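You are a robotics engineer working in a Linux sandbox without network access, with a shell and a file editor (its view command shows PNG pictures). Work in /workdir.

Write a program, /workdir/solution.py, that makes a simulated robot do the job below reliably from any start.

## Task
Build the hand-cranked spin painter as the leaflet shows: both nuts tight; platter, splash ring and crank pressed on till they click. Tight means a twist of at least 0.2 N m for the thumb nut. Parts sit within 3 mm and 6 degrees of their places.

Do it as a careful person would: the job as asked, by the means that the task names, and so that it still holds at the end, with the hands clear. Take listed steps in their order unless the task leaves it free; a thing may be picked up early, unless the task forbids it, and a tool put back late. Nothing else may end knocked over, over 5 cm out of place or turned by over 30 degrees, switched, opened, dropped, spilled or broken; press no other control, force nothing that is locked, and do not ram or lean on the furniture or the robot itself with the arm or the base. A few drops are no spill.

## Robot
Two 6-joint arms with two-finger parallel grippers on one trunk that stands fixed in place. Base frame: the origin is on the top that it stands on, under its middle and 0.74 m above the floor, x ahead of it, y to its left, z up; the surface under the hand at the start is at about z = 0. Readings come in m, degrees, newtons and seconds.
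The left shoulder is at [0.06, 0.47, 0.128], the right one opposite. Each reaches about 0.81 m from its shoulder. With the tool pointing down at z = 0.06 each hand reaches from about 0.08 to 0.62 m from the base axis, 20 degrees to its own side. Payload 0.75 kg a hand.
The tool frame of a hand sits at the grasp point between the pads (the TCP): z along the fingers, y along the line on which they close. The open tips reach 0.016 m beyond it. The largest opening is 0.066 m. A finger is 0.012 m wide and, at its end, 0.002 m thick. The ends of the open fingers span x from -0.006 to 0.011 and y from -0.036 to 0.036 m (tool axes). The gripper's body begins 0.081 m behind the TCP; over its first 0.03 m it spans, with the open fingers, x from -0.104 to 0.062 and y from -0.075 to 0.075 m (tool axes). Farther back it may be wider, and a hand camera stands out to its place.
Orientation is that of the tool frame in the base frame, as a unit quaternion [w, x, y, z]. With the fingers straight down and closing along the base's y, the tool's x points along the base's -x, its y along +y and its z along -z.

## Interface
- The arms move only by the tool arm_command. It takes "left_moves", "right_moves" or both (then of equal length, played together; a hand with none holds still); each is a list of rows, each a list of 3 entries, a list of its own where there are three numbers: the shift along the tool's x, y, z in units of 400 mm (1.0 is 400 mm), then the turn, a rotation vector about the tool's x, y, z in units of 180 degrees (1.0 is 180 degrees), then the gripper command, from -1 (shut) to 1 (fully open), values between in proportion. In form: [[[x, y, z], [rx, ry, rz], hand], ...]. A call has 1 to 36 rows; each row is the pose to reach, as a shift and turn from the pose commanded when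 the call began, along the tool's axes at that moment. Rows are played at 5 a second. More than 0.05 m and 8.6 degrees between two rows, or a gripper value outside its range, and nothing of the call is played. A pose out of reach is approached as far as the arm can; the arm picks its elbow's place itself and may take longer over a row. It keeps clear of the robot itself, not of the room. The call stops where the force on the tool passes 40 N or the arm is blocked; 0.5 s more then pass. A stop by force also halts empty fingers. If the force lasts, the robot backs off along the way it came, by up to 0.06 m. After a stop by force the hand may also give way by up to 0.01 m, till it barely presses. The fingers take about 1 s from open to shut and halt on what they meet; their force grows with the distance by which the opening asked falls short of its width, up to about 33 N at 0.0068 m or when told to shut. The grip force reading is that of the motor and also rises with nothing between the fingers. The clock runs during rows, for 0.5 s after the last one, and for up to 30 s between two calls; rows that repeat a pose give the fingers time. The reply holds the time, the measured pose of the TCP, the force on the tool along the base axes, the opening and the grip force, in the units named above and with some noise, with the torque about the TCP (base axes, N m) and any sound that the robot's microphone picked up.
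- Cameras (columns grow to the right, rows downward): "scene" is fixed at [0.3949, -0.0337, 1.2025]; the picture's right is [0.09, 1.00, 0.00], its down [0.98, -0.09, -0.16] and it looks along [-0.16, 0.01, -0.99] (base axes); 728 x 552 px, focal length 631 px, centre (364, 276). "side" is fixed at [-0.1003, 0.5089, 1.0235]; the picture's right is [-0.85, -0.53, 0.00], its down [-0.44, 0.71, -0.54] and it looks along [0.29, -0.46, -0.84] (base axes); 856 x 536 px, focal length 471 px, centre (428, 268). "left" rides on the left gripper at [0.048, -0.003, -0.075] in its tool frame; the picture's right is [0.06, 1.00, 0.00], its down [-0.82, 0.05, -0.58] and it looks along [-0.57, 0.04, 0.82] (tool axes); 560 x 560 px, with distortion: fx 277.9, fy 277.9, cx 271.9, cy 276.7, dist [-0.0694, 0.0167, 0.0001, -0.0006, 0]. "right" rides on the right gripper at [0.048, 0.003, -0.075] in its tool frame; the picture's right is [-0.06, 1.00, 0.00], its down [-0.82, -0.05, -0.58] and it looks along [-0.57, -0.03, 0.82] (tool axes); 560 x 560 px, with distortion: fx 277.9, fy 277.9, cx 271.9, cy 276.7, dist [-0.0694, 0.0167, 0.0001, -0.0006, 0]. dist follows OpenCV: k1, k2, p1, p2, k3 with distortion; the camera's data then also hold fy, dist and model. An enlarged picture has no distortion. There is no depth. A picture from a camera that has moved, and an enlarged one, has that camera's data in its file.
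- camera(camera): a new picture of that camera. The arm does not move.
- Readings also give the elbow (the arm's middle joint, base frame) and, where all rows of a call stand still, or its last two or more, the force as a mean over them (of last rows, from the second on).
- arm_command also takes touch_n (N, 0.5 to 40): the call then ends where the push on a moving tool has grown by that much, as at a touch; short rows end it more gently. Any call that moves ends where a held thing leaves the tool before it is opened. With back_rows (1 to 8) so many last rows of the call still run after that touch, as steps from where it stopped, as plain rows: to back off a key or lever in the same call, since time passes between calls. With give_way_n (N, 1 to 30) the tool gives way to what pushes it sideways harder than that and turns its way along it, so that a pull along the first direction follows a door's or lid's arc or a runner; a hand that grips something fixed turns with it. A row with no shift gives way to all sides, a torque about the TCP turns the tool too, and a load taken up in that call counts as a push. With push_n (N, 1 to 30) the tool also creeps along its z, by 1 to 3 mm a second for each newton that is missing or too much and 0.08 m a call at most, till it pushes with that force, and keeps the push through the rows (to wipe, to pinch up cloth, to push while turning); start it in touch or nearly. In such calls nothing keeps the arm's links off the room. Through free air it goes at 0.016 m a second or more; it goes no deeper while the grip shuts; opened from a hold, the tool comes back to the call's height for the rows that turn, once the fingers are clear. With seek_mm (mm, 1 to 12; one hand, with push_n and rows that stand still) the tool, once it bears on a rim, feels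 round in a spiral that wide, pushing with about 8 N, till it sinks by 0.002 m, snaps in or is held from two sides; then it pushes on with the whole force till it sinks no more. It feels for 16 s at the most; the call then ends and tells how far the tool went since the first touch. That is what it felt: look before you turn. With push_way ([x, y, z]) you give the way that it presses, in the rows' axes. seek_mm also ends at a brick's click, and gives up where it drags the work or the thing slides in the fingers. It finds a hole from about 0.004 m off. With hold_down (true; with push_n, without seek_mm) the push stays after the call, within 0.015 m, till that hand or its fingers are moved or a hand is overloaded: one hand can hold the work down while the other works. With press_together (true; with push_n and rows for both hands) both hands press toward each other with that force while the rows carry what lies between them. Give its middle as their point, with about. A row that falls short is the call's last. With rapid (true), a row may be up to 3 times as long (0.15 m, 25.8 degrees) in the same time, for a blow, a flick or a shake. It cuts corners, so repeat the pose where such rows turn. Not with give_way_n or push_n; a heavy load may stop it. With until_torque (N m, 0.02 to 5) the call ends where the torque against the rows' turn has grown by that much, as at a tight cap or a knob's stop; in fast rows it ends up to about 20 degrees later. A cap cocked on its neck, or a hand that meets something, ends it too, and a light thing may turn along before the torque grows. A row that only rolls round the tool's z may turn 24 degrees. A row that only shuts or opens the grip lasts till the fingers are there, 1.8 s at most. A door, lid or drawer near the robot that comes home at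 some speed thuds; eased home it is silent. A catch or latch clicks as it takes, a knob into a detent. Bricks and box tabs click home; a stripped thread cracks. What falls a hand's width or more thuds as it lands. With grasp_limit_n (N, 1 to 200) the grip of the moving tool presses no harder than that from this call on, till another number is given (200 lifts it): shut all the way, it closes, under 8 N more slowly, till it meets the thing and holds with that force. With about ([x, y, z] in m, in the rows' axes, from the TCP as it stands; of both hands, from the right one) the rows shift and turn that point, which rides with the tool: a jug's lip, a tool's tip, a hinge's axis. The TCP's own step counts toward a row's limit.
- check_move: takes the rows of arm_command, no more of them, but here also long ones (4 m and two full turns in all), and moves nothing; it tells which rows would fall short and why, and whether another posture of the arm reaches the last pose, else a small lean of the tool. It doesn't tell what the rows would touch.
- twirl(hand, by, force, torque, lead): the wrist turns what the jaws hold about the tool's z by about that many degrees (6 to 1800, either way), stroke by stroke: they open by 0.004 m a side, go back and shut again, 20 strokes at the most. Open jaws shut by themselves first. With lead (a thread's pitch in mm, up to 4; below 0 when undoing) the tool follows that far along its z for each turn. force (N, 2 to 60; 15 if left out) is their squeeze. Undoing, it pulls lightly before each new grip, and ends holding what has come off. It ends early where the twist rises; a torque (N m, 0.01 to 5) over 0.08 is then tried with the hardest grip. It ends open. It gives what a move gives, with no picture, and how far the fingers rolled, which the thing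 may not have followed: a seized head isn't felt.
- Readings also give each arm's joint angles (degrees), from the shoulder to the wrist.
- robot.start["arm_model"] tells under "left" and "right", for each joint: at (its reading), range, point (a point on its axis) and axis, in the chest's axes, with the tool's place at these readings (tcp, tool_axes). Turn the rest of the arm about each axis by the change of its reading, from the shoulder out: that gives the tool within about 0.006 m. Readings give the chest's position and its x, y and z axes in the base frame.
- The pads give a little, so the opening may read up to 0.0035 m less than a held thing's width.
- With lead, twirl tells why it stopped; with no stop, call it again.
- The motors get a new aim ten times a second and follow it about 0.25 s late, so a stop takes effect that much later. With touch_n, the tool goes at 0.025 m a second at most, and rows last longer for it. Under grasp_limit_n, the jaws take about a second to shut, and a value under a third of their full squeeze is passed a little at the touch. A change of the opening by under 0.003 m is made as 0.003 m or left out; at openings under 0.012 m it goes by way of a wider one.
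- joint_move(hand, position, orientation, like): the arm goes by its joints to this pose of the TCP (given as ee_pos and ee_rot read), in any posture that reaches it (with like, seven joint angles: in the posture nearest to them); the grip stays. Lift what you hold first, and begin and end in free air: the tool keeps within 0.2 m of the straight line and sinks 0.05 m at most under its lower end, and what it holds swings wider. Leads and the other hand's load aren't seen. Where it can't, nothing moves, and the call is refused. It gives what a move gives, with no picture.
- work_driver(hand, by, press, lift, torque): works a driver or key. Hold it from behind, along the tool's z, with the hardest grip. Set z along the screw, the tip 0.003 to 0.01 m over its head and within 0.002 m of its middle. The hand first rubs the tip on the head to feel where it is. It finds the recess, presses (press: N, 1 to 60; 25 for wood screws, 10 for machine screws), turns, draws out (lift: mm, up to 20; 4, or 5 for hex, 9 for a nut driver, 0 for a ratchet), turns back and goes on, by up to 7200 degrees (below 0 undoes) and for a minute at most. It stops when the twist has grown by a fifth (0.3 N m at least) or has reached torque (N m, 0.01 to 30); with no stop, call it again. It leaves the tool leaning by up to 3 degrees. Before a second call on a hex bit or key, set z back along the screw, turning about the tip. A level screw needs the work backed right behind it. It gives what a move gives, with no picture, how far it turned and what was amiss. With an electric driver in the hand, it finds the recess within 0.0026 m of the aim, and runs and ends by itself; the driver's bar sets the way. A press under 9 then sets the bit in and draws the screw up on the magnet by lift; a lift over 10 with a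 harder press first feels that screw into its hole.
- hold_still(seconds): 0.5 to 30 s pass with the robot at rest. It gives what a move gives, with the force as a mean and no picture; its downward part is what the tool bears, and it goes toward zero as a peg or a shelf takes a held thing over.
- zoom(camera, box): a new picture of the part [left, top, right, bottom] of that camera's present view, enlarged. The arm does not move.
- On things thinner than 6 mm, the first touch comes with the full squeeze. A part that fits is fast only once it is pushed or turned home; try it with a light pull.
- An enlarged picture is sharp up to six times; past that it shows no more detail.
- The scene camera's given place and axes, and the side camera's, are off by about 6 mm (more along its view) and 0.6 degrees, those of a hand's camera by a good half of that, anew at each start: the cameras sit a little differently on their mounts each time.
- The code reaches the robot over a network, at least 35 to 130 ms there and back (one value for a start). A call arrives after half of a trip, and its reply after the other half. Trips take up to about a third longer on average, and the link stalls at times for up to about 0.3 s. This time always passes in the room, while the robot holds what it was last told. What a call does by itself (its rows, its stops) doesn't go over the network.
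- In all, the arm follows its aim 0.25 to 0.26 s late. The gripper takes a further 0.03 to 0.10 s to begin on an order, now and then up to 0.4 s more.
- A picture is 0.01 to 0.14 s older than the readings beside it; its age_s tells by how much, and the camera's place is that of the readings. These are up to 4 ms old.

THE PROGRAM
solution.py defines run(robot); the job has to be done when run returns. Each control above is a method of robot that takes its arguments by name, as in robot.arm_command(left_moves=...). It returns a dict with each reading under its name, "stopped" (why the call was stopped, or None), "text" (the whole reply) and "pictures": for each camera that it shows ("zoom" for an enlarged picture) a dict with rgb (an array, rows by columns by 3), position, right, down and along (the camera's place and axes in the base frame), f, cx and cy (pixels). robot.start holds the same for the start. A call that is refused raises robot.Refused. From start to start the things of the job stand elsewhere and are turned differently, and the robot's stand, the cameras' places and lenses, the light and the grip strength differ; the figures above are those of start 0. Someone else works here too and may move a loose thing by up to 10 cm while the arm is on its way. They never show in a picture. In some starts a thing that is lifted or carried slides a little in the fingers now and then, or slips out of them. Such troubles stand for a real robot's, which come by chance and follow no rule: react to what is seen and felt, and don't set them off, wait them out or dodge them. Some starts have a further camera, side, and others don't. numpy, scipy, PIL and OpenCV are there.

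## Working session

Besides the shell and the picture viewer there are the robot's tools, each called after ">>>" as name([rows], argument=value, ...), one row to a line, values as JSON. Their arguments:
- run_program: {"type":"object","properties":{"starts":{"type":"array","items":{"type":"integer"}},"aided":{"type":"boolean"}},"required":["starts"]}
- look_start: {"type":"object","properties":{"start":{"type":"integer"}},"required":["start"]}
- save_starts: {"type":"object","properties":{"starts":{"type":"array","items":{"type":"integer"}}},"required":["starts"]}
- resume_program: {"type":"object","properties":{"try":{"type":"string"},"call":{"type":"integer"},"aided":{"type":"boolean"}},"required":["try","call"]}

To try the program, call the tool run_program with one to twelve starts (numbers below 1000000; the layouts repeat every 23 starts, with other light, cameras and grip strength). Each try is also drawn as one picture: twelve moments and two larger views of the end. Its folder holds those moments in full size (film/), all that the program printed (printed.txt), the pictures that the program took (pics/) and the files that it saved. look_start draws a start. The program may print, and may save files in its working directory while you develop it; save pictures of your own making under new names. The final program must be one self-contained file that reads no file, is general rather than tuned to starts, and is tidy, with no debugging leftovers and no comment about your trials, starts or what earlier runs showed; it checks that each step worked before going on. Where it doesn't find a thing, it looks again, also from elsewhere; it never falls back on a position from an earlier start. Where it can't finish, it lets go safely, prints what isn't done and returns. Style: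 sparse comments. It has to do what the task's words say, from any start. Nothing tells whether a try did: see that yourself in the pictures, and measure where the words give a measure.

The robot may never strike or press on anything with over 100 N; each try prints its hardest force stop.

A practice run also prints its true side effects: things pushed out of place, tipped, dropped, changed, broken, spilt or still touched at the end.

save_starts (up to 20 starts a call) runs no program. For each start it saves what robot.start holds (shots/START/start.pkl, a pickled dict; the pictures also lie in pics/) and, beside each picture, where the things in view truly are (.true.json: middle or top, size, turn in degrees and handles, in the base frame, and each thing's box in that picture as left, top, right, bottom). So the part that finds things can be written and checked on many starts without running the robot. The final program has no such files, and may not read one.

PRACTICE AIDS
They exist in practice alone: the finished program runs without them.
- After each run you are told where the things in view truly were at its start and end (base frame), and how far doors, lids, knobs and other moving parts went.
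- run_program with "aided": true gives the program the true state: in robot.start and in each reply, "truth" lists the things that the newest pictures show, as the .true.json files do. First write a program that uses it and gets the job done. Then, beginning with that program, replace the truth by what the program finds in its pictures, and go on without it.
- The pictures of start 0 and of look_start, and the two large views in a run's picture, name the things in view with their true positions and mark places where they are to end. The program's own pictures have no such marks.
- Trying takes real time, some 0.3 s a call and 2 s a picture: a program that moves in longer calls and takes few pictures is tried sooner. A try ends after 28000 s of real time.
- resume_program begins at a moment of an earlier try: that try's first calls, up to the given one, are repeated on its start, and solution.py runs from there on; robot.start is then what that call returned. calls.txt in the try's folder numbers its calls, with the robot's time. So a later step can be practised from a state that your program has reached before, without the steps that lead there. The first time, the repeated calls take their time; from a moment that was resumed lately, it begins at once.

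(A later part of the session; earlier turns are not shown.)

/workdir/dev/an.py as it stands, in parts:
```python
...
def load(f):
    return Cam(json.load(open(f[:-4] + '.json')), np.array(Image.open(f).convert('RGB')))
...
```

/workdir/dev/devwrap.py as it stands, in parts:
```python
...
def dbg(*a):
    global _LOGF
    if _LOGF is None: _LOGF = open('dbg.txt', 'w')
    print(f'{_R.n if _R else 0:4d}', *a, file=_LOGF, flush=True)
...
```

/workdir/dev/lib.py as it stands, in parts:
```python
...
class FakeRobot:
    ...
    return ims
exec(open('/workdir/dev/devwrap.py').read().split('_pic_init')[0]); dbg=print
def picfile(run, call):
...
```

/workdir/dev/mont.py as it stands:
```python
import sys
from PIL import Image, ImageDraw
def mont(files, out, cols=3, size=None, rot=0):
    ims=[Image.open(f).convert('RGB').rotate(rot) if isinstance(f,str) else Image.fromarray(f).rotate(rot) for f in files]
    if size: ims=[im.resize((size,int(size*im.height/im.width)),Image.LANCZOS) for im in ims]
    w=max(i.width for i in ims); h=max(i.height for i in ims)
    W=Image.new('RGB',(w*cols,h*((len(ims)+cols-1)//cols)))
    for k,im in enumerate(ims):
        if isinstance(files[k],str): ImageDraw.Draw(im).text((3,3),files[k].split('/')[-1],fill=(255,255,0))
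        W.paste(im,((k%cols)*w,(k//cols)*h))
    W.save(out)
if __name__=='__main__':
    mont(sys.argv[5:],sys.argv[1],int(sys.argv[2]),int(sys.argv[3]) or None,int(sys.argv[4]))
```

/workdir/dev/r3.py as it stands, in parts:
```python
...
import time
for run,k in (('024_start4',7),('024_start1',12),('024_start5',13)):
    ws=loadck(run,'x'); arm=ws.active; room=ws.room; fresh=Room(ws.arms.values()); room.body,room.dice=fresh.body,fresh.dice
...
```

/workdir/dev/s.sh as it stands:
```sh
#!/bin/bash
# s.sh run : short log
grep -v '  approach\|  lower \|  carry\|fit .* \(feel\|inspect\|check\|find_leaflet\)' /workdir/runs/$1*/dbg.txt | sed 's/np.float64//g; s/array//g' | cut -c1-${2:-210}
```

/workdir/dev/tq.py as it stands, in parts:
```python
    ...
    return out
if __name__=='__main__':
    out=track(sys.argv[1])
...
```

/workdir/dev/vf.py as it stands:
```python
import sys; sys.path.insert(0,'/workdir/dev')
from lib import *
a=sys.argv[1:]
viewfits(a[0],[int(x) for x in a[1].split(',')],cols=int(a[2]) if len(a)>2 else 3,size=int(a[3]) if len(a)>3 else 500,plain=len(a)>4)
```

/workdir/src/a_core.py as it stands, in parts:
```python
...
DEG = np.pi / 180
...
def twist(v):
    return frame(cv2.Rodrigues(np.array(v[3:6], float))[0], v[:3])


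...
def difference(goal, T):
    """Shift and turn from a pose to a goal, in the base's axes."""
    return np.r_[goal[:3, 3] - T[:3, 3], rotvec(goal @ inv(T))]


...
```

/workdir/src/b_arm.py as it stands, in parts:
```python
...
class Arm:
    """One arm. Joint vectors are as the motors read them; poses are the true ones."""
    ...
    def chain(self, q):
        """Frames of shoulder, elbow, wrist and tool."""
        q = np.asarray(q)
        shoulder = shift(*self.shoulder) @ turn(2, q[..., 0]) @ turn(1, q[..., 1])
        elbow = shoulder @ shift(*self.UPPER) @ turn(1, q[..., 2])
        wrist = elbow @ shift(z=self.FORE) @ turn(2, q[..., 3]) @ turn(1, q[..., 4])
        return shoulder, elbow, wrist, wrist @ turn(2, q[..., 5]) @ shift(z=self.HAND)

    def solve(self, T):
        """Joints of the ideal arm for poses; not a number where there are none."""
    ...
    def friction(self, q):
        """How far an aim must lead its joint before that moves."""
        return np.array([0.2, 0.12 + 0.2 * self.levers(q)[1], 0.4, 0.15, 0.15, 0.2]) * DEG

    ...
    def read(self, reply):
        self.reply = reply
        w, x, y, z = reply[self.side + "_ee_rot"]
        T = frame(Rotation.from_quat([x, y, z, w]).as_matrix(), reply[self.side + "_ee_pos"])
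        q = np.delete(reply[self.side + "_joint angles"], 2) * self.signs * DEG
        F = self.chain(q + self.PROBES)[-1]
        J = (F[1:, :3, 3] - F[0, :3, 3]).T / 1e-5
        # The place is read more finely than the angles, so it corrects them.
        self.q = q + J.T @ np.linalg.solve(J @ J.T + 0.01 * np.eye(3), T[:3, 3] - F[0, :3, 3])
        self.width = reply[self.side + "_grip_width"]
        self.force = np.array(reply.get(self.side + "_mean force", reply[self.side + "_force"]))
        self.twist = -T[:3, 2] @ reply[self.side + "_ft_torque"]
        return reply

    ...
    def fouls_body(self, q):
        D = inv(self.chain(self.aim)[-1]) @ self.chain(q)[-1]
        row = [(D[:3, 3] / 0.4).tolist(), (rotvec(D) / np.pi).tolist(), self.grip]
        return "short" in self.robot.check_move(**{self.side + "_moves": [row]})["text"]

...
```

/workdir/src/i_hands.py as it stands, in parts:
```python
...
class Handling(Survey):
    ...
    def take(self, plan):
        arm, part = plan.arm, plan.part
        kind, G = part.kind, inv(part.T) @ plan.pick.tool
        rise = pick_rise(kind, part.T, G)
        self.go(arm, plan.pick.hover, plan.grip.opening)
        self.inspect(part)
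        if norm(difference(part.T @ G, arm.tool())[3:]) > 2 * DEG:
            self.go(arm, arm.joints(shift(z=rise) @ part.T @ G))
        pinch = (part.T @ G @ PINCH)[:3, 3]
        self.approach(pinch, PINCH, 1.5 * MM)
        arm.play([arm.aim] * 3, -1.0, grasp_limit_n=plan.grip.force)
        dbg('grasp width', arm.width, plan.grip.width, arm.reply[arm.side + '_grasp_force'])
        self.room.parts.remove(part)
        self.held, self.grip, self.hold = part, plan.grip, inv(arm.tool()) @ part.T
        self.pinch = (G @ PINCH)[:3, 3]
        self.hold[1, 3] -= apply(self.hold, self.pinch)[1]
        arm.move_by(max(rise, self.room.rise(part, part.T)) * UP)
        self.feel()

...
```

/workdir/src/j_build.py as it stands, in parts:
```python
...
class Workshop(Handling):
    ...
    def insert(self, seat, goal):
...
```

```bash
cd /workdir; dev/s.sh 025_start1 170 | sed -n '/seat 8/,$p' | grep -v '      fit\|^ *~\|^ *File\|\^\^' | awk '/tighten/{n++; if(n%3)next} {print}' | head -150
```

```text
 371 ==== seat 8 bridge plate real 528 clock 435.2
 371 plan bridge plate [412.4 11.2 12.0 | -89.0 tilt 0.0] direct left 0.9 0.5 0.4 [-50.  45.  58. -10.  68.  38.] [-58.  25.  86.  -9.  60.  33.] 0.0
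 376 inspect bridge plate [412.3 11.0 12.0 | -89.0 tilt 0.0] 0.88
 383 grasp width 0.0475 0.048 33.0
 385 feel bridge plate (-0.21 -0.80 -0.72 | 0.46 -0.35 -0.10) 0.85 width 0.0475
 387 feel bridge plate (0.00 0.04 -0.08 | -0.31 0.02 0.12) 0.85 width 0.0475
 399 entered -0.31868083304024963 (-0.22 -0.02 18.68 | -0.11 -0.55 -0.23)
 401 wiggled (-0.43 -0.26 10.86 | -0.03 -1.42 -91.14) [ 1.  -1.1  4.9]
 403 wiggled (-0.22 -0.81 10.57 | -0.42 -2.69 -91.07) [-2.2  5.2 19.4]
 404 wiggled (-0.19 -0.89 10.33 | -0.58 -2.46 -91.03) [-2.4  4.4 17.6]
 404 lowered 10.332036443224549 (-0.19 -0.89 11.83 | -1.94 -1.18 -0.19)
 408 check bridge plate (0.55 0.17 12.07 | 4.18 1.95 -0.06) 0.85
 408 ==== seat 9 washer real 616 clock 480.1
 408 plan washer [493.5 9.7 13.0 | 0.0 tilt 0.0] direct left 7.8 3.7 4.0 [-48.  49.  52.   4.  58. -24.] [-43.   0. 123. -19.  40.  41.] 0.4
 413 inspect washer [494.1 9.5 13.0 | 0.0 tilt 0.0] 0.48
 419 grasp width 0.023 0.024 9.6
 421 feel washer (0.16 -0.79 -1.70 | 0.23 -0.80 -0.08) 0.83 width 0.023
 423 feel washer (0.04 0.03 -0.03 | -0.05 0.02 0.02) 0.74 width 0.023
 431    [arm_command] stopped in row 1 (left hand): the force on the tool passed its limit at 43 N (the readings are from after the stop); the commanded pose is now the m
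 442 wiggled (-0.39 -3.62 5.37 | -3.41 -5.03 -45.81) [ 1.3 -0.7  1.4]
 445 wiggled (-0.03 -2.12 4.52 | -4.17 -5.57 -46.13) [-0.6 -2.2  4.3]
 447 wiggled (0.14 -1.21 3.11 | -4.29 -5.66 -46.55) [-1.1 -3.2  6.9]
 447 entered 3.110610190215732 (0.14 -1.21 13.11 | -5.98 -3.45 -0.86)
 448 wiggled (0.36 -1.06 7.73 | -4.35 -5.76 -46.30) [-1.2 -3.4  7.9]
 449 wiggled (0.39 -0.75 7.62 | -4.24 -5.81 -46.45) [-1.  -3.2  7.5]
 450 wiggled (0.38 -0.15 7.21 | -4.13 -5.55 -46.51) [-0.4 -2.7  6.1]
 450 lowered 7.212268227056589 (0.38 -0.15 12.71 | -5.80 -3.41 -0.82)
 454 check washer (0.33 -0.09 -1.31 | 0.00 0.00 -0.00) 0.22
 454 ==== seat 10 washer real 823 clock 536.2
 454 plan washer [497.3 -42.3 13.0 | 0.0 tilt 0.0] direct right 7.1 4.0 3.1 [  46.   54.   43.   -4.   75. -144.] [56. 28. 81.  1. 82.  2.] 0.3
 461 inspect washer [495.8 -40.3 13.0 | 0.0 tilt 0.0] 0.61
 467 grasp width 0.0227 0.024 9.4
 469 feel washer (1.14 -0.69 0.13 | 0.04 0.40 0.01) 0.72 width 0.0223
 471 feel washer (-0.07 -0.00 0.04 | -0.12 -0.04 -0.02) 0.78 width 0.0223
 486 entered -0.4425602879370022 (-0.21 -0.59 9.56 | 0.65 -0.04 0.36)
 489 lowered -0.3150811855060637 (-0.33 -0.40 5.18 | 0.98 -0.11 0.30)
 493 check washer (-0.76 0.11 0.66 | 0.00 0.00 -0.00) 0.75
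 493 ==== seat 11 thumb nut real 893 clock 582.4
 493 plan thumb nut [163.3 35.2 0.0 | -5.4 tilt 0.0] direct left 1.7 0.0 1.7 [-76.  26.  95.  -3.  58. -14.] [ -48.    9.  108.   -3.   62. -111.] 0.1
 499 inspect thumb nut [163.5 35.1 0.0 | -7.2 tilt 0.0] 0.65
 506 grasp width 0.0245 0.026000000000000002 18.6
 508 feel thumb nut (-0.93 -0.85 -0.41 | -0.18 -0.55 -3.74) 0.67 width 0.0245
 510 feel thumb nut (0.39 0.03 -0.42 | -0.05 0.58 -0.25) 0.71 width 0.0245
 519 entered 0.14815353191381664 (-0.42 0.15 8.15 | -1.16 0.02 0.34)
 519 lowered 6.148153531913808 (-0.42 0.15 8.15 | -1.16 0.02 0.34)
 521 stroke 0 262.5 0.0341549930613711 [ 2.8 -1.1  0.7] 0.0245
 524 nut [305.3 184.0 70.1 | 120.1 tilt 0.0] 0.49 hub [303.88 183.48  68.69] -0.021060612424076978 J6 -139.1
 528   gripped [304.9  183.27  75.12] 0.0263 0.0909312394694345 [-4.16  3.33 -0.2 ]
 529 stroke 1 296.2 0.06660749566126 [-1.9  1.  -0.2] 0.0259
 532 nut [308.2 183.8 69.1 | 132.7 tilt 0.0] 0.61 hub [308.86 184.02  74.73] -0.0403241683587927 J6 -139.5
 536   gripped [307.65 184.64  70.55] 0.0263 -0.0339889782195293 [ 2.41 -2.11  0.73]
 537 stroke 2 307.8 0.10347517978530682 [ 1.3 -1.4 -0.6] 0.0263
 540 nut [306.6 184.5 67.3 | 126.8 tilt 0.0] 0.55 hub [306.32 185.64  70.18] -0.07072050273213117 J6 -139.5
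 544   gripped [305.86 182.63  69.98] 0.0248 -0.007066114462351069 [-0.62 -0.61  0.67]
 545 stroke 3 301.90000000000003 0.11083800554759753 [ 0.2 -0.7 -0.6] 0.0245
 548 nut [306.5 184.3 66.8 | 131.9 tilt 0.0] 0.76 hub [306.97 185.48  68.85] -0.065969585170521 J6 -139.2
 552   gripped [306.6  181.61  70.33] 0.0248 -0.0035674593776823813 [ 2.13 -1.86  1.86]
 553 stroke 4 308.2 0.06507659129237926 [ 1.2 -0.2  0.1] 0.0248
 556 nut [305.2 184.5 65.4 | 126.8 tilt 0.0] 0.50 hub [305.16 183.67  69.22] -0.054578682193024745 J6 -139.5
 560   gripped [304.23 184.99  69.47] 0.0263 -0.06385351021725467 [-0.15 -0.05 -0.71]
 561 stroke 5 302.40000000000003 0.0730719128140397 [ 0.6 -1.2  0.4] 0.0263
 564 nut [304.5 184.8 64.5 | 118.9 tilt 0.0] 0.56 hub [304.29 186.18  69.9 ] -0.007266705273654533 J6 -139.3
 568   gripped [303.42 184.43  65.83] 0.0256 -0.024974816036475465 [ 2.79 -2.82  0.1 ]
 569 stroke 6 294.90000000000003 0.11429082629147401 [ 2.  -1.2  0.8] 0.0248
 572 nut [303.3 184.6 64.0 | 124.2 tilt 0.0] 0.53 hub [302.06 184.92  65.92] -0.07611542392850212 J6 -138.9
 576   gripped [302.87 184.3   68.05] 0.0259 0.007486104754462369 [-2.79  4.01 -0.53]
 577    [arm_command] stopped in row 14 (left hand): the torque grew by the amount asked; the commanded pose is now the measured one
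 577 stroke 7 146.4 -0.09086023848532132 [-1.1  0.7  1. ] 0.0259
 581 nut [304.4 184.5 63.4 | 131.2 tilt 0.0] 0.60 hub [301.82 185.5   67.67] -0.07333663030661852 J6 -139.4
 585   gripped [303.85 182.98  66.92] 0.0241 0.04431114184690307 [ 0.13 -1.58  2.81]
 588    tighten 3.800000000000018 0.7509807494633468 0.21078085269410282
 591    tighten 8.200000000000024 0.8509807494633661 0.23875333463985893
 594    tighten 12.600000000000005 0.9509807494634107 0.21733053850436673
 597    tighten 17.200000000000024 0.850980749463417 0.2473501273053778
 600    tighten 21.900000000000013 0.6509807494634549 0.21594604695409922
 603    tighten 26.2 0.8509807494634933 0.27328333511636527
 608 nut [304.4 185.3 62.8 | 141.5 tilt 0.0] 0.35 hub [303.7  183.45  66.41] -0.07815169550089957 J6 -139.2
 612   gripped [303.55 185.68  64.44] 0.0256 -0.0809862698626986 [ 2.3  -1.98  0.9 ]
 613    [arm_command] stopped in row 12 (left hand): the torque grew by the amount asked; the commanded pose is now the measured one
 613 stroke 8 113.5 -0.141045403444606 [-0.2  0.4  0.5] 0.0259
 617 nut [304.4 185.1 62.6 | 141.6 tilt 0.0] 0.64 hub [301.16 184.94  64.48] -0.0678557694326707 J6 -139.2
 621   gripped [304.3  183.75  66.52] 0.0245 -0.0029215357093160268 [-5.28  3.93  0.32]
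 622    tighten 1.29999999999997 0.34453333190341456 0.1294041232081488
 625    tighten 5.79999999999997 0.34453333190344004 0.19658277186814416
 628    tighten 9.799999999999976 0.8445333319034598 0.25644677007288313
 631    tighten 14.099999999999987 1.0445333319034729 0.3152280413600358
 634    tighten 18.99999999999999 0.6445333319034723 0.28797153060499964
 637    tighten 23.19999999999998 0.9445333319034663 0.3632630122341727
 640    tighten 27.69999999999998 0.9445333319034536 0.3934553982718807
 644 nut [307.8 185.5 62.5 | 150.4 tilt 0.0] 0.39 hub [307.41 182.34  66.68] -0.06696729611425818 J6 -139.3
 648   gripped [307.19 186.86  65.28] 0.0259 0.02705007900680589 [-1.23  1.88 -0.98]
 649    [arm_command] stopped in row 12 (left hand): the held thing left the tool; the commanded pose is now the measured one
 649 stroke 9 140.70000000000002 0.005801355755963927 [-1.   0.1 -0.8] 0.014
 653 nut [306.8 181.6 63.1 | 155.3 tilt 0.0] 0.12 hub [299.68 181.39  67.72] -0.3007230166397638 J6 -138.6
 657   gripped [321.93 186.37  70.05] 0.0 -0.08415941418280563 [-0.47 -2.18  3.86]
 659    tighten 3.0999999999999854 -0.040875652313696435 0.05677770346846504
 662    tighten 7.099999999999991 0.4591243476863233 0.09443914863998606
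 665    tighten 12.099999999999985 -0.04087565231364555 0.04104722714636598
 668    tighten 16.09999999999999 0.4591243476863742 0.0642211459080851
 671    tighten 20.800000000000004 0.25912434768638665 0.052332142200478035
 674    tighten 25.300000000000004 0.2591243476864121 0.06595172208182516
 677    tighten 29.59999999999999 0.45912434768645055 0.06035201418221181
 680 nut [309.8 181.4 63.1 | 149.6 tilt 0.0] 0.07 hub [321.69 190.98  66.46] -0.04302737429944115 J6 -139.4
 684   gripped [307.18 180.33  66.21] 0.0 0.0050299073954739775 [-2.27  3.1  -0.59]
 685 stroke 10 296.9 -0.0005155343701253415 [-2.4  4.6 -0.4] 0.0
 688 nut [308.5 184.0 62.0 | 144.3 tilt 0.0] 0.08 hub [308.14 177.95  68.47] -0.08223170246101574 J6 -139.0
 692   gripped [309.33 184.31  65.99] 0.0 0.06642589067500945 [-2.59  2.47 -0.42]
 693 stroke 11 289.8 0.07265441628321767 [-1.6  2.   0.3] 0.0
 696 nut [305.5 185.2 61.2 | 152.3 tilt 0.0] 0.10 hub [313.48 183.75  69.35] -0.08227593399791405 J6 -138.9
 700   gripped [303.97 185.19  64.96] 0.0 -0.08658807076330359 [ 1.95 -2.65 -1.42]
 701 stroke 12 298.6 0.06901246425705707 [ 1.1 -1.3 -1.7] 0.0
 704 nut [300.9 185.5 62.3 | 160.1 tilt 0.0] 0.16 hub [308.36 185.39  70.96] -0.04360758183296644 J6 -139.1
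 708   gripped [298.81 186.96  64.01] 0.0 -0.004931748728014902 [-2.26  2.67 -0.68]
 709 stroke 13 306.5 0.011454801440722202 [-0.5  0.7  0.4] 0.0
 712 nut [298.0 186.9 61.3 | 160.3 tilt 0.0] 0.10 hub [302.54 184.3   67.28] -0.08425023089292272 J6 -139.1
 716   gripped [296.82 187.59  64.39] 0.0 0.007712138720241454 [-2.17  2.11 -0.57]
 720 check thumb nut (-1.17 1.44 1.69 | 0.00 0.00 1.10) 0.45
 720 ==== seat 12 thumb nut real 2107 clock 928.0
 720 plan thumb nut [481.4 83.0 0.0 | 5.0 tilt 0.0] relay [110.0 30.0 0.0 | -87.6 tilt 0.0] left 2.6 0.4 0.5 [-41.  42.  66.  -6.  61.  12.] [-80.  21. 104. -11.  46.  40
 722 inspect thumb nut [481.7 83.1 0.0 | 5.0 tilt 0.0] 0.67
 736 grasp width 0.0259 0.026000000000000002 19.7
 738 feel thumb nut (-1.03 -0.81 -0.08 | 0.89 -0.72 0.58) 0.53 width 0.0259
 740 feel thumb nut (-0.04 -0.13 0.22 | 0.27 -0.33 -0.13) 0.48 width 0.0259
 751 plan thumb nut [110.8 29.7 0.0 | -57.6 tilt 0.0] direct right 1.7 0.0 1.6 [84. 36. 77.  1. 67. 56.] [ 59.  22.  87.   1.  70. -29.] 0.1
 757 inspect thumb nut [112.5 30.4 0.0 | -52.6 tilt 0.0] 0.75
 765 grasp width 0.0248 0.026000000000000002 18.5
 767 feel thumb nut (-1.30 -0.55 0.49 | 0.07 -1.00 1.93) 0.62 width 0.0245
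 769 feel thumb nut (0.41 0.05 -0.43 | -0.35 0.44 0.49) 0.65 width 0.0245
 771 feel thumb nut (0.35 0.01 -0.33 | -0.07 0.57 -0.01) 0.71 width 0.0245
 780 entered -0.2026940192444704 (0.70 -0.02 7.80 | 0.23 -0.54 0.90)
 781 lowered 5.697979320556781 (0.71 -0.03 7.70 | 0.24 -0.50 0.87)
 783 stroke 0 190.6 0.1080792717709153 [3.1 1.9 5.4] 0.0245
 786 nut [303.6 -78.1 70.1 | 14.9 tilt 0.0] 0.46 hub [301.67 -78.63  66.96] -0.0693641650301771 J6 -139.6
 789   gripped [304.71 -77.15  73.69] 0.0259 -0.04698242818855621 [-2.56 -3.12  0.06]
 790 stroke 1 287.9 0.06862500025017462 [1.1 2.5 0.5] 0.0245
 793 nut [304.5 -78.7 69.1 | 21.5 tilt 0.0] 0.73 hub [304.85 -76.76  72.64] -0.05142592914744587 J6 -140.0
 797   gripped [305.8  -77.14  74.14] 0.0263 0.053348562155377956 [-1.42 -3.11 -0.19]
 798 stroke 2 293.8 0.08009945669031349 [-0.7  0.2  0.5] 0.0263
 801 nut [305.0 -78.7 68.2 | 29.1 tilt 0.0] 0.62 hub [304.57 -76.39  74.05] -0.04262403616325469 J6 -139.8
 805   gripped [301.84 -79.36  69.42] 0.0256 -0.00951488705339839 [ 2.07  3.89 -0.54]
 806 stroke 3 301.90000000000003 0.05885332674647566 [ 0.7 -0.9  0.6] 0.0245
 809 nut [303.9 -80.6 67.0 | 34.9 tilt 0.0] 0.73 hub [303.68 -81.71  69.84] -0.02224150569787036 J6 -140.1
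 813   gripped [304.1  -79.72  69.75] 0.0252 0.03590624227385608 [2.98 4.21 0.3 ]
 814 stroke 4 307.20000000000005 0.07887927419814847 [2.3 3.5 0.6] 0.0252
 817 nut [302.9 -81.2 66.4 | 31.8 tilt 0.0] 0.58 hub [302.85 -80.11  69.35] -0.05136835820417862 J6 -139.8
 821   gripped [302.66 -80.14  70.36] 0.0263 -0.021317345043067048 [ 1.18  3.17 -0.15]
 822 stroke 5 304.1 0.05731299372159255 [1.5 3.8 1. ] 0.0263
 825 nut [302.5 -81.4 64.9 | 22.5 tilt 0.0] 0.78 hub [304.5  -81.44  69.83] -0.05719477969267255 J6 -140.1
 829   gripped [301.66 -80.99  66.98] 0.0256 -0.010287574270007623 [3.11 4.26 0.3 ]
 830 stroke 6 294.4 0.09994152128709206 [ 0.6 -0.5  0.3] 0.0245
```

```bash
cd /workdir; dev/s.sh 025_start1 170 | sed -n '/seat 12/,$p' | sed -n '/stroke 7/,$p' | grep -v '^ *~\|^ *File\|\^\^' | awk '/tighten/{n++; if(n%3)next} {print}' | head -130
```

```text
 836 stroke 7 171.60000000000002 -0.11793687927521533 [-1. -2. -1.] 0.0256
 840       fit 125 regrip pic 150 (-0.49 -0.29 -1.28 | 0.00 0.00 -2.46) 0.58
 840 nut [298.9 -82.4 63.1 | 21.9 tilt 0.0] 0.58 hub [296.91 -83.71  66.66] -0.05914185025905387 J6 -139.2
 844   gripped [299.26 -81.2   65.93] 0.0259 -0.07063703308313819 [0.39 2.47 0.83]
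 847    tighten 3.699999999999999 0.8598666118761292 0.3069727443054334
 850    tighten 8.2 0.8598666118761548 0.2852191914320533
 853    tighten 12.600000000000005 0.959866611876174 0.3297207558863071
 856    tighten 18.0 0.05986661187620449 0.018912217556488708
 859    tighten 22.199999999999992 0.3598666118762367 0.15487373017421188
 862    tighten 26.2 0.8598666118762438 0.23797615510882641
 867       fit 126 regrip pic 151 (-0.11 0.06 0.19 | 0.00 0.00 -7.83) 0.72
 867 nut [298.8 -82.3 63.3 | 14.0 tilt 0.0] 0.72 hub [300.24 -83.34  65.44] -0.028314642389958632 J6 -139.6
 871   gripped [299.44 -81.39  67.16] 0.0263 0.02472617099049298 [-1.48 -3.54 -0.09]
 872    [arm_command] stopped in row 8 (right hand): the held thing left the tool; the commanded pose is now the measured one
 872 stroke 8 84.8 -0.011702604626399337 [1.2 1.9 4. ] 0.0162
 876       fit 127 regrip pic 152 (0.61 -1.25 3.01 | 0.00 0.00 5.08) 0.15
 876 nut [299.4 -83.6 66.0 | 19.1 tilt 0.0] 0.15 hub [311.26 -89.07  67.35] -0.16981535803624456 J6 -139.1
 880   gripped [285.48 -77.88  68.36] 0.0252 0.02809482094820949 [ 1.96  0.7  -0.18]
 881    tighten 1.0999999999999825 0.5420988518162491 0.26940245850559114
 884    tighten 4.9 1.2420988518162563 0.3648622271355618
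 887    tighten 9.8 0.8420988518162813 0.40798655370822257
 891       fit 128 track pic 153 (-11.30 -4.37 0.00 | 0.00 0.00 1.74) 0.19
 891       fit 129 track pic 153 (-8.38 -0.88 0.00 | 0.00 0.00 -4.40) 0.61
 892 check thumb nut (-0.05 0.03 0.33 | 0.00 0.00 0.61) 0.75
 892 ==== seat 13 splash tub real 2675 clock 1171.6
 892 plan splash tub [273.0 310.6 0.0 | 0.0 tilt 0.0] direct left 0.1 0.0 0.1 [-36.  -2. 136.  -3.  45.   6.] [-56.  15.  99.  -3.  65. -45.] 0.0
 895       fit 131 track pic 155 (-0.59 -0.69 0.00 | 0.00 0.00 0.32) 0.55
 895       fit 132 track pic 155 (-0.30 -1.12 0.00 | 0.00 0.00 -0.05) 0.50
 896       fit 133 sight pic 156 (-0.84 -0.03 0.00 | 0.00 0.00 -0.00) 0.76
 898 inspect splash tub [273.3 310.4 0.0 | 0.0 tilt 0.0] 0.82
 907 grasp width 0.0306 0.0314 33.1
 909 feel splash tub (-0.36 -0.68 -0.37 | -0.06 -0.27 0.00) 0.75 width 0.0306
 911 feel splash tub (-0.01 -0.01 -0.02 | -0.03 -0.01 0.00) 0.67 width 0.0306
 929 entered -1.4314610975433573 (-0.31 0.33 2.57 | -0.03 0.47 -0.40)
 930 lowered 0.3005109252647159 (0.04 -0.33 1.30 | -0.28 0.30 -0.40)
 933       fit 137 track pic 160 (0.12 0.39 0.00 | 0.00 0.00 -0.07) 0.59
 934 check splash tub (-0.29 -0.25 0.18 | 0.02 0.10 0.00) 0.82
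 934 ==== seat 14 platter real 2718 clock 1218.4
 934 plan platter [407.2 460.8 0.0 | 71.7 tilt 0.0] direct left 0.0 0.0 0.0 [ -0.   9. 118.  -3.  52.  15.] [-57.  13.  96.  -3.  70.  29.] 0.0
 936       fit 139 track pic 162 (-0.32 0.37 0.00 | 0.00 0.00 0.07) 0.67
 937       fit 140 sight pic 163 (0.03 0.04 0.00 | 0.00 0.00 -2.67) 0.52
 939 inspect platter [409.1 460.3 0.0 | 71.1 tilt 0.0] 0.43
 946 grasp width 0.032 0.034 33.4
 948 feel platter (-0.25 -0.57 0.33 | -0.14 0.79 -1.54) 0.49 width 0.032
 950 feel platter (0.04 -0.03 0.07 | -0.10 0.20 0.77) 0.47 width 0.032
 968 entered 0.25302263344917364 (-0.63 -0.03 0.25 | -0.34 0.14 -1.39)
 969    press 6 (-0.68 0.27 -0.13 | 0.00 -0.17 -0.32) [-0.3 -1.1  5.6] ['stopped', 'text', 'time', 'stops so far', 'pictures']
 970    press 10 (-0.86 0.24 -0.34 | -0.01 -0.17 -0.23) [ 0.2 -2.1 12.7] ['stopped', 'text', 'time', 'stops so far', 'pictures']
 971    press 14 (-0.93 0.22 -0.45 | -0.05 -0.10 -0.27) [ 0.5 -0.1 15.5] ['stopped', 'text', 'time', 'stops so far', 'pictures']
 972    press 18 (-1.04 0.24 -0.63 | -0.02 -0.08 -0.28) [ 0.6 -1.7 20.1] ['stopped', 'text', 'time', 'stops so far', 'pictures']
 973    press 22 (-1.11 0.39 -0.67 | -0.06 -0.11 -0.27) [ 0.4 -1.7 22.3] ['stopped', 'text', 'time', 'stops so far', 'pictures']
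 974    [arm_command] heard: snap
 974    press 26 (-1.10 0.16 -1.49 | -0.10 -0.13 -0.28) [ 2.2 -3.8 26.4] ['stopped', 'text', 'time', 'heard', 'stops so far', 'pictures']
 975    press 30 (-1.11 0.07 -1.58 | -0.10 -0.12 -0.29) [ 2.5 -2.4 31.5] ['stopped', 'text', 'time', 'stops so far', 'pictures']
 976    press 34 (-1.08 -0.08 -1.70 | -0.15 -0.15 -0.29) [ 2.2 -3.4 34.3] ['stopped', 'text', 'time', 'stops so far', 'pictures']
 977    press 37 (-1.18 -0.07 -1.79 | -0.13 -0.14 -0.30) [ 2.1 -2.6 34.9] ['stopped', 'text', 'time', 'stops so far', 'pictures']
 978    relieved (-1.20 0.08 -1.06 | -0.10 -0.12 -0.30) [-1.   1.9 -0.3]
 981       fit 144 track pic 167 (0.14 -0.13 0.00 | 0.00 0.00 0.11) 0.67
 982 check platter (0.02 -0.01 -0.36 | 0.36 -0.44 0.25) 0.43
 982 ==== seat 15 small blank canvas real 2855 clock 1270.2
 982 plan small blank canvas [143.3 103.5 0.0 | 60.4 tilt 0.0] direct left 1.6 1.0 0.6 [-77.  14. 113.  -3.  51. 129.] [-57.  12.  96.  -3.  70.  29.] 0.1
 984       fit 146 track pic 169 (0.08 -0.05 0.00 | 0.00 0.00 -0.04) 0.64
 985       fit 147 sight pic 170 (0.01 -0.07 0.00 | 0.00 0.00 -2.24) 0.46
 987 inspect small blank canvas [143.3 103.4 0.0 | 60.3 tilt 0.0] 0.41
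 998 grasp width 0.0497 0.0498 9.8
1000 feel small blank canvas (-0.96 -0.77 0.26 | -0.14 -0.04 0.01) 0.66 width 0.0497
1002 feel small blank canvas (0.08 -0.05 -0.08 | 0.22 0.20 -0.00) 0.79 width 0.0497
1014 wiggled (-1.09 1.04 -0.97 | 0.77 -0.50 179.62) [ 1.  -2.6  0.4]
1014 entered -0.9713617330607272 (-1.09 1.04 4.03 | 0.32 0.49 0.56)
1016 lowered 0.5827335228778263 (0.00 -0.45 1.58 | 0.19 0.40 0.47)
1019       fit 151 track pic 174 (-0.24 0.17 0.00 | 0.00 0.00 0.09) 0.69
1020 check small blank canvas (0.37 -0.80 -2.18 | 0.02 0.01 0.65) 0.60
1020 ==== seat 16 splash ring real 2916 clock 1313.8
1020 plan splash ring [447.5 294.7 0.0 | 0.0 tilt 0.0] direct left 1.2 0.0 1.2 [-30.  22. 100.  -3.  57.  -3.] [-60.  19.  82.  -3.  78. -64.] 0.1
1022       fit 153 track pic 176 (-0.00 -0.05 0.00 | 0.00 0.00 -0.04) 0.72
1023       fit 154 sight pic 177 (-0.11 -0.09 0.00 | 0.00 0.00 -0.00) 0.83
1025 inspect splash ring [448.3 294.5 0.0 | 0.0 tilt 0.0] 0.61
1032 grasp width 0.0018 0.0032 33.3
1034 feel splash ring (-0.77 -1.05 0.49 | 0.94 -0.51 -0.00) 0.53 width 0.0018
1036 feel splash ring (-0.08 -0.06 0.09 | 0.09 0.22 0.00) 0.55 width 0.0018
1043 entered 3.680364183590315 (1.68 -0.47 3.68 | -1.02 -0.69 -0.10)
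1044    press 6 (1.89 -0.09 3.82 | -0.45 -0.26 0.03) [-2.   5.4  5.6] ['stopped', 'text', 'time', 'stops so far', 'pictures']
1045    press 10 (1.97 -0.26 3.77 | -0.39 -0.23 0.03) [-0.9  2.2 10.5] ['stopped', 'text', 'time', 'stops so far', 'pictures']
1046    press 14 (2.06 -0.58 3.51 | -0.44 -0.12 0.11) [-1.6  3.7 12.9] ['stopped', 'text', 'time', 'stops so far', 'pictures']
1047    press 18 (0.69 -1.69 2.79 | -0.53 0.29 0.16) [-3.6  4.2 16. ] ['stopped', 'text', 'time', 'stops so far', 'pictures']
1048    press 22 (0.90 -2.39 0.32 | -0.30 0.16 -0.03) [-1.   2.5 18.7] ['stopped', 'text', 'time', 'stops so far', 'pictures']
1049    press 26 (0.90 -2.61 0.25 | -0.37 0.22 0.02) [ 0.   2.4 29.1] ['stopped', 'text', 'time', 'stops so far', 'pictures']
1050    press 30 (1.01 -2.85 0.10 | -0.43 0.19 0.02) [-1.7  5.9 30.2] ['stopped', 'text', 'time', 'stops so far', 'pictures']
1051    press 34 (1.03 -2.90 0.04 | -0.49 0.20 0.05) [-3.3  6.9 32. ] ['stopped', 'text', 'time', 'stops so far', 'pictures']
1052    press 37 (1.12 -3.09 0.01 | -0.52 0.18 0.04) [-0.4  3.7 37.5] ['stopped', 'text', 'time', 'stops so far', 'pictures']
1053    relieved (0.99 -2.35 0.89 | -0.44 0.21 0.07) [-1.7  3.   0. ]
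1056       fit 158 track pic 181 (0.06 0.09 0.00 | 0.00 0.00 -0.03) 0.65
1057 check splash ring (0.03 -2.11 2.21 | 1.58 -2.71 0.03) 0.52
1057 ==== seat 17 crank real 3038 clock 1355.5
1057 plan crank [490.1 -322.4 12.0 | 164.9 tilt 90.0] relay [350.0 -225.0 0.0 | 180.0 tilt 0.0] right 22.2 15.0 7.2 [ 38.  52.  62. -30. 106. 153.] [ 22.   4. 137.  65.  
1060 inspect crank [490.3 -322.3 12.0 | 165.6 tilt 90.0] 0.32
1060 Traceback (most recent call last):
    ws.fit(SEATS[k])
    self.take(plan)
    self.inspect(part)
    raise Failed(f"the {kind.name} was not where it had been seen")
<run_path>.Failed: the crank was not where it had been seen
```

```bash
cd /workdir; python dev/vf.py 025_start1 141,143,145,148,150,152,155,157,159 3 480
```

```text
(no output)
```

View /workdir/v/f.png

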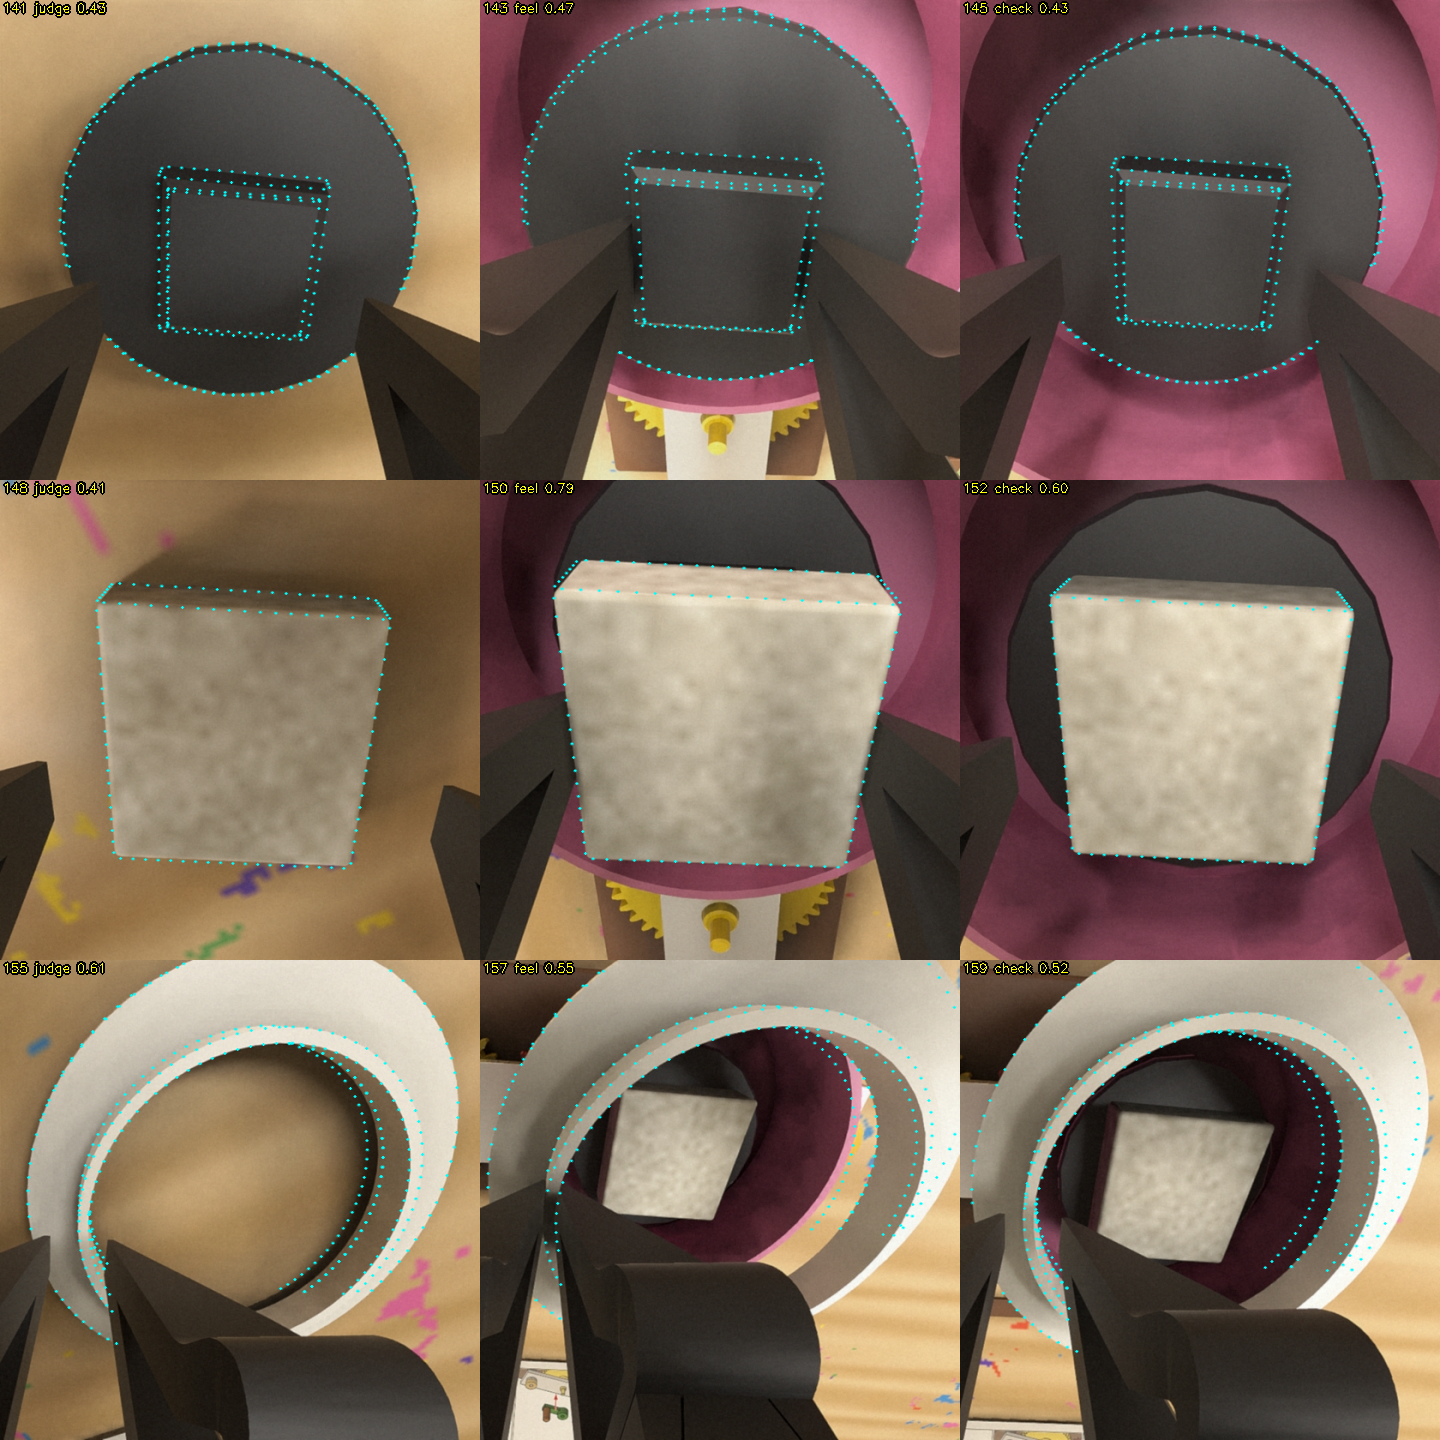

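```bash
cd /workdir; python - <<'E'
import pickle,numpy as np
np.set_printoptions(precision=2,suppress=True,linewidth=220)
from scipy.spatial.transform import Rotation as R
for run in ('025_start1','025_start5'):
    st,log=pickle.load(open(f'/workdir/runs/{run}/log.pkl','rb'))
    lines=[l.split() for l in open(f'/workdir/runs/{run}/dbg.txt')]
    seq=[]
    for l in lines+[['0','end']]:
        if len(l)>1 and l[1]=='tighten':
            n,kw,r=log[int(l[0])-1]; s='left' if 'left_moves' in kw else 'right'
            seq.append((int(l[0]),float(l[4]),r[s+'_grip_width']*1e3,np.hypot(*r[s+'_force'][:2])))
        elif seq:
            a=np.array(seq); 
            if a[:,2].mean()>5: print(run,int(a[0,0]),'\n T',(a[:,1]*100).round().astype(int),'\n w',a[::2,2].round(1),'\n F',a[::2,3].round())
            seq=[]
E
dev/s.sh 025_start5 130 | sed -n '/seat 11/,/seat 14/p' | grep  'stroke\| nut \[\|gripped\|stopped' | sed 's/\([0-9]\.[0-9][0-9]\)[0-9]*/\1/g' | grep -A7 -B3 stopped | head -70
```

```text
025_start1 586 
 T [12 14 21 18 26 24 22 17 22 23 23 25 23 26 22 22 25 27 30 25] 
 w [24.1 24.1 24.1 24.1 24.1 24.1 24.1 24.1 24.1 24.1] 
 F [2. 2. 2. 3. 2. 2. 3. 3. 2. 2.]
025_start1 622 
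 T [13 11 16 20 24 21 26 37 22 32 29 38 29 33 31 36 32 35 39 35] 
 w [24.5 24.1 24.1 24.1 24.1 24.1 24.1 24.1 24.1 24.1] 
 F [7. 8. 6. 7. 6. 7. 4. 5. 5. 3.]
025_start1 845 
 T [25 32 31 33 34 29 32 32 33 21 25  2 11  4 15 12  4 24 24 23] 
 w [25.9 25.9 25.9 25.9 25.9 25.6 25.2 24.5 24.1 24.1] 
 F [2. 2. 3. 3. 3. 2. 3. 0. 4. 4.]
025_start1 881 
 T [27 28 28 36 34 39 41] 
 w [25.2 25.2 25.2 25.2] 
 F [1. 3. 2. 2.]
025_start5 836 
 T [22 27 33 32 38  8 20  8 10  7 14 14 21 20 22 26 27 30 29 34] 
 w [25.9 25.9 25.9 25.4 24.8 24.6 24.3 24.  24.  24. ] 
 F [3. 3. 2. 4. 5. 4. 4. 4. 5. 4.]
025_start5 871 
 T [33 31 25 31 20 30 25 19 15 14 -4  5 -1 10 17 27 37 42] 
 w [25.9 25.9 25.7 25.7 25.4 24.8 24.3 24.  24. ] 
 F [2. 2. 2. 1. 2. 2. 1. 2. 1.]
 617 stroke 6 298.6 0.14 [ 3.  -5.6 -0.1] 0.02
 620 nut [291.5 60.7 63.3 | -64.0 tilt 0.0] 0.62 hub [292.04  61.51  64.54] -0.03 J6 -139.1
 624   gripped [291.96  59.38  69.53] 0.02 -0.08 [-1.36  3.28  0.02]
 625    [arm_command] stopped in row 26 (left hand): the held thing left the tool; the commanded pose is now the measured one
 625 stroke 7 299.2 -0.04 [ 2.8 -4.   0.5] 0.00
 629 nut [289.0 64.1 62.3 | -80.7 tilt 0.0] 0.06 hub [295.1   56.19  71.28] -0.03 J6 -139.3
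 633   gripped [288.94  64.37  64.97] 0.0 -0.05 [ 3.6  -5.9  -0.13]
 656 nut [287.9 67.2 65.4 | -63.0 tilt 0.0] 0.05 hub [286.79  65.93  65.76] -0.04 J6 -139.4
 660   gripped [289.49  66.27  69.48] 0.0 0.05 [ 0.45 -1.32 -1.37]
 661 stroke 8 302.40 0.03 [ 1.2 -1.3 -1. ] 0.0
 664 nut [291.5 71.2 64.3 | -53.6 tilt 0.0] 0.07 hub [290.12  65.33  71.28] -0.06 J6 -139.1
--
 821 stroke 7 307.8 0.21 [ 1.1  0.2 -0.3] 0.02
 824 nut [305.1 -266.9 63.2 | -85.4 tilt 0.0] 0.74 hub [ 304.99 -268.36   66.34] -0.07 J6 -139.4
 826   gripped [ 304.89 -267.49   66.36] 0.02 0.02 [ 2.2   2.   -0.01]
 827    [arm_command] stopped in row 4 (right hand): the torque grew by the amount asked; the commanded pose is now the measured o
 827 stroke 8 34.8 -0.10 [ 0.6  0.1 -0.2] 0.02
 831 nut [305.2 -267.0 63.2 | -86.5 tilt 0.0] 0.72 hub [ 303.58 -266.69   66.35] 0.01 J6 -139.7
 835   gripped [ 307.7  -267.34   67.54] 0.02 0.03 [1.78 0.02 4.24]
 858 nut [305.2 -267.0 63.2 | -93.8 tilt 0.0] 0.71 hub [ 306.64 -266.55   67.36] -0.00 J6 -140.0
 861   gripped [ 305.   -267.2    65.47] 0.02 -0.03 [2.   0.76 2.5 ]
 862    [arm_command] stopped in row 4 (right hand): the torque grew by the amount asked; the commanded pose is now the measured o
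 862 stroke 9 29.40 -0.05 [ 0.9  0.4 -0.9] 0.02
 866 nut [304.8 -266.6 62.7 | -93.8 tilt 0.0] 0.43 hub [ 306.65 -267.08   65.48] -0.06 J6 -139.3
 870   gripped [ 304.77 -267.39   66.07] 0.02 0.01 [ 1.77  0.49 -0.11]
```

```bash
cd /workdir; sed -n '/seat 8/,/seat 10/p' runs/025_start1/dbg.txt | grep 'fit \|lower \|carry\|approach' | head -42 | cut -c1-110
```

```text
 374       fit 59 track pic 90 (0.29 -0.20 0.00 | 0.00 0.00 -0.06) 0.68
 376       fit 60 inspect pic 91 (-0.03 -0.12 0.00 | 0.00 0.00 -0.01) 0.88
 377    approach [-0.62 -1.62 23.85] [ 1.8 -0.8  1.6]
 378    approach [-1.43 -0.77 15.25] [ 0.3 -0.9  2.1]
 379    approach [-0.31 -0.41  8.93] [ 0.  -0.2  2.2]
 380    approach [0.64 0.56 5.14] [ 0.6 -1.7  1.4]
 381    approach [-0.47  1.98  1.98] [-5.9  7.5 -0.2]
 382    approach [ 0.7   0.09 -0.3 ] [-6.   8.  -0.1]
 385       fit 61 feel pic 92 (-0.79 -0.11 0.76 | -0.36 0.47 0.04) 0.85
 385    carry (-105.95 25.46 77.15 | -1.09 -1.42 -2.04)
 387       fit 62 feel pic 93 (0.04 0.01 0.08 | 0.01 -0.33 -0.07) 0.85
 387    carry (0.36 -0.33 6.63 | -0.93 -0.04 0.32)
 388    approach [-0.68  1.48 12.45] [ 3.6 -4.9 -2.1]
 389    approach [-0.18  0.03  7.77] [ 1.2 -2.1 -0.9]
 390    approach [ 0.04 -0.25  5.26] [ 0.  -1.1 -0.7]
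 391    approach [-0.17  0.43  2.24] [ 0.3 -1.1 -1.1]
 392    approach [-0.4   0.71 -0.93] [-1.8  0.4 -2.2]
 394    approach [0.13 0.41 0.45] [-4.4  6.4 -3.7]
 395    lower [ 1.26 -1.28  7.19] [ 2.  -2.5 -2.7]
 396    lower [ 0.73 -0.32  5.21] [ 2.5 -4.1 -2.2]
 397    lower [0.43 0.2  3.08] [ 3.4 -5.5  0.5]
 398    lower [ 0.32 -0.69  1.07] [ 1.8 -4.9  1. ]
 399    lower [-0.22 -0.02 -0.32] [ 2.6 -5.8  1.4]
 400    lower [-0.37 -0.15 10.83] [ 1.5 -2.5  8.6]
 402    lower [-0.27 -0.74 10.67] [-1.3  2.7 18.2]
 407       fit 63 track pic 94 (0.58 -0.48 0.00 | 0.00 0.00 -0.19) 0.50
 407       fit 64 track pic 94 (0.21 -1.00 0.00 | 0.00 0.00 -0.07) 0.48
 408       fit 65 check pic 95 (0.55 0.17 12.07 | 4.18 1.95 -0.06) 0.85
 410       fit 66 track pic 96 (-0.61 -1.01 0.00 | 0.00 0.00 0.31) 0.32
 410       fit 67 track pic 96 (-0.29 -0.45 0.00 | 0.00 0.00 0.39) 0.32
 411       fit 68 sight pic 97 (2.22 -0.85 0.00 | 0.00 0.00 0.00) 0.12
 413       fit 69 inspect pic 98 (0.59 -0.14 0.00 | 0.00 0.00 0.00) 0.48
 414    approach [ 1.12 -0.51 16.52] [-7.9  8.3  0.3]
 415    approach [ 0.75 -0.65 10.42] [ 4.7 -4.6  1.9]
 416    approach [ 0.53 -0.5   7.49] [ 4.9 -5.7 -0.2]
 417    approach [-0.03  0.01  3.69] [ 5.5 -5.6  0.4]
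 418    approach [-0.91  0.65  0.56] [ 5.4 -5.6  0.1]
 421       fit 70 feel pic 99 (-0.99 -0.36 1.56 | -0.61 -0.58 -0.00) 0.83
 421    carry (-182.08 169.15 74.11 | -0.77 -0.23 -46.23)
 423       fit 71 feel pic 100 (0.01 0.06 0.02 | 0.03 -0.04 -0.00) 0.74
 423    carry (0.06 1.75 0.83 | -0.22 -0.05 0.02)
 424    approach [-0.64  0.63 11.76] [ 0.9 -1.5  0.9]
```

```bash
cd /workdir; cat > dev/g1.py <<'E'
import sys; sys.path.insert(0,'/workdir/dev')
from lib import *
def steps(run):
    rb=FakeRobot('/workdir/runs/'+run); arms={s:Arm(rb,s) for s in ('left','right')}; out=[]; last={}
    tags={int(l.split()[0]):l.split()[1] for l in open(f'/workdir/runs/{run}/dbg.txt') if l[:4].strip().isdigit() and len(l.split())>1 and l.split()[1] in('approach','lower')}
    for i,(n,kw,r) in enumerate(rb.log):
        if n in('camera','zoom','check_move'): continue
        for s,a in arms.items():
            a.read(r); F=a.chain(a.q+a.PROBES)[-1]; J=np.array([difference(T,F[0]) for T in F[1:]]).T/1e-5
            tau=-J.T@np.r_[r[s+'_force'],r[s+'_ft_torque']]
            if s in last and s+'_moves' in kw and tags.get(i+1)=='approach':
                D=twist(np.r_[np.array(kw[s+'_moves'][-1][0])*0.4,0,0,0]); d=np.linalg.solve(J,np.r_[F[0][:3,:3]@D[:3,3],0,0,0])
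                out.append(dict(side=s,call=i+1,q=a.q.copy(),dq=a.q-last[s][0],tau=tau,tau0=last[s][1],daim=d,J=J,held=r[s+'_grasp_force']>4))
            last[s]=(a.q.copy(),tau)
    return out,arms
if __name__=='__main__':
  import matplotlib; matplotlib.use('Agg'); import matplotlib.pyplot as plt
  fig,ax=plt.subplots(3,4,figsize=(16,11))
  for r,run in enumerate(('025_start1','025_start5','024_start4')):
    S,arms=steps(run); a=arms['left']
    for c,j in enumerate((0,1,2,4)):
        for side,col in (('left','r'),('right','b')):
            s=[x for x in S if x['side']==side and not x['held']]
            ax[r,c].plot([np.clip(x['dq'][j]/DEG,-1,1) for x in s],[x['tau'][j]/(a.STIFFNESS[j]*a.friction(x['q'])[j]) for x in s],col+'.',ms=4)
        ax[r,c].set_title(f'{run} J{j+1}'); ax[r,c].grid()
  plt.tight_layout(); plt.savefig('/workdir/v/a.png',dpi=80)
E
python dev/g1.py
```

```text
Traceback (most recent call last):
  File "/workdir/dev/g1.py", line 17, in <module>
    import matplotlib; matplotlib.use('Agg'); import matplotlib.pyplot as plt
    ^^^^^^^^^^^^^^^^^
ModuleNotFoundError: No module named 'matplotlib'
```

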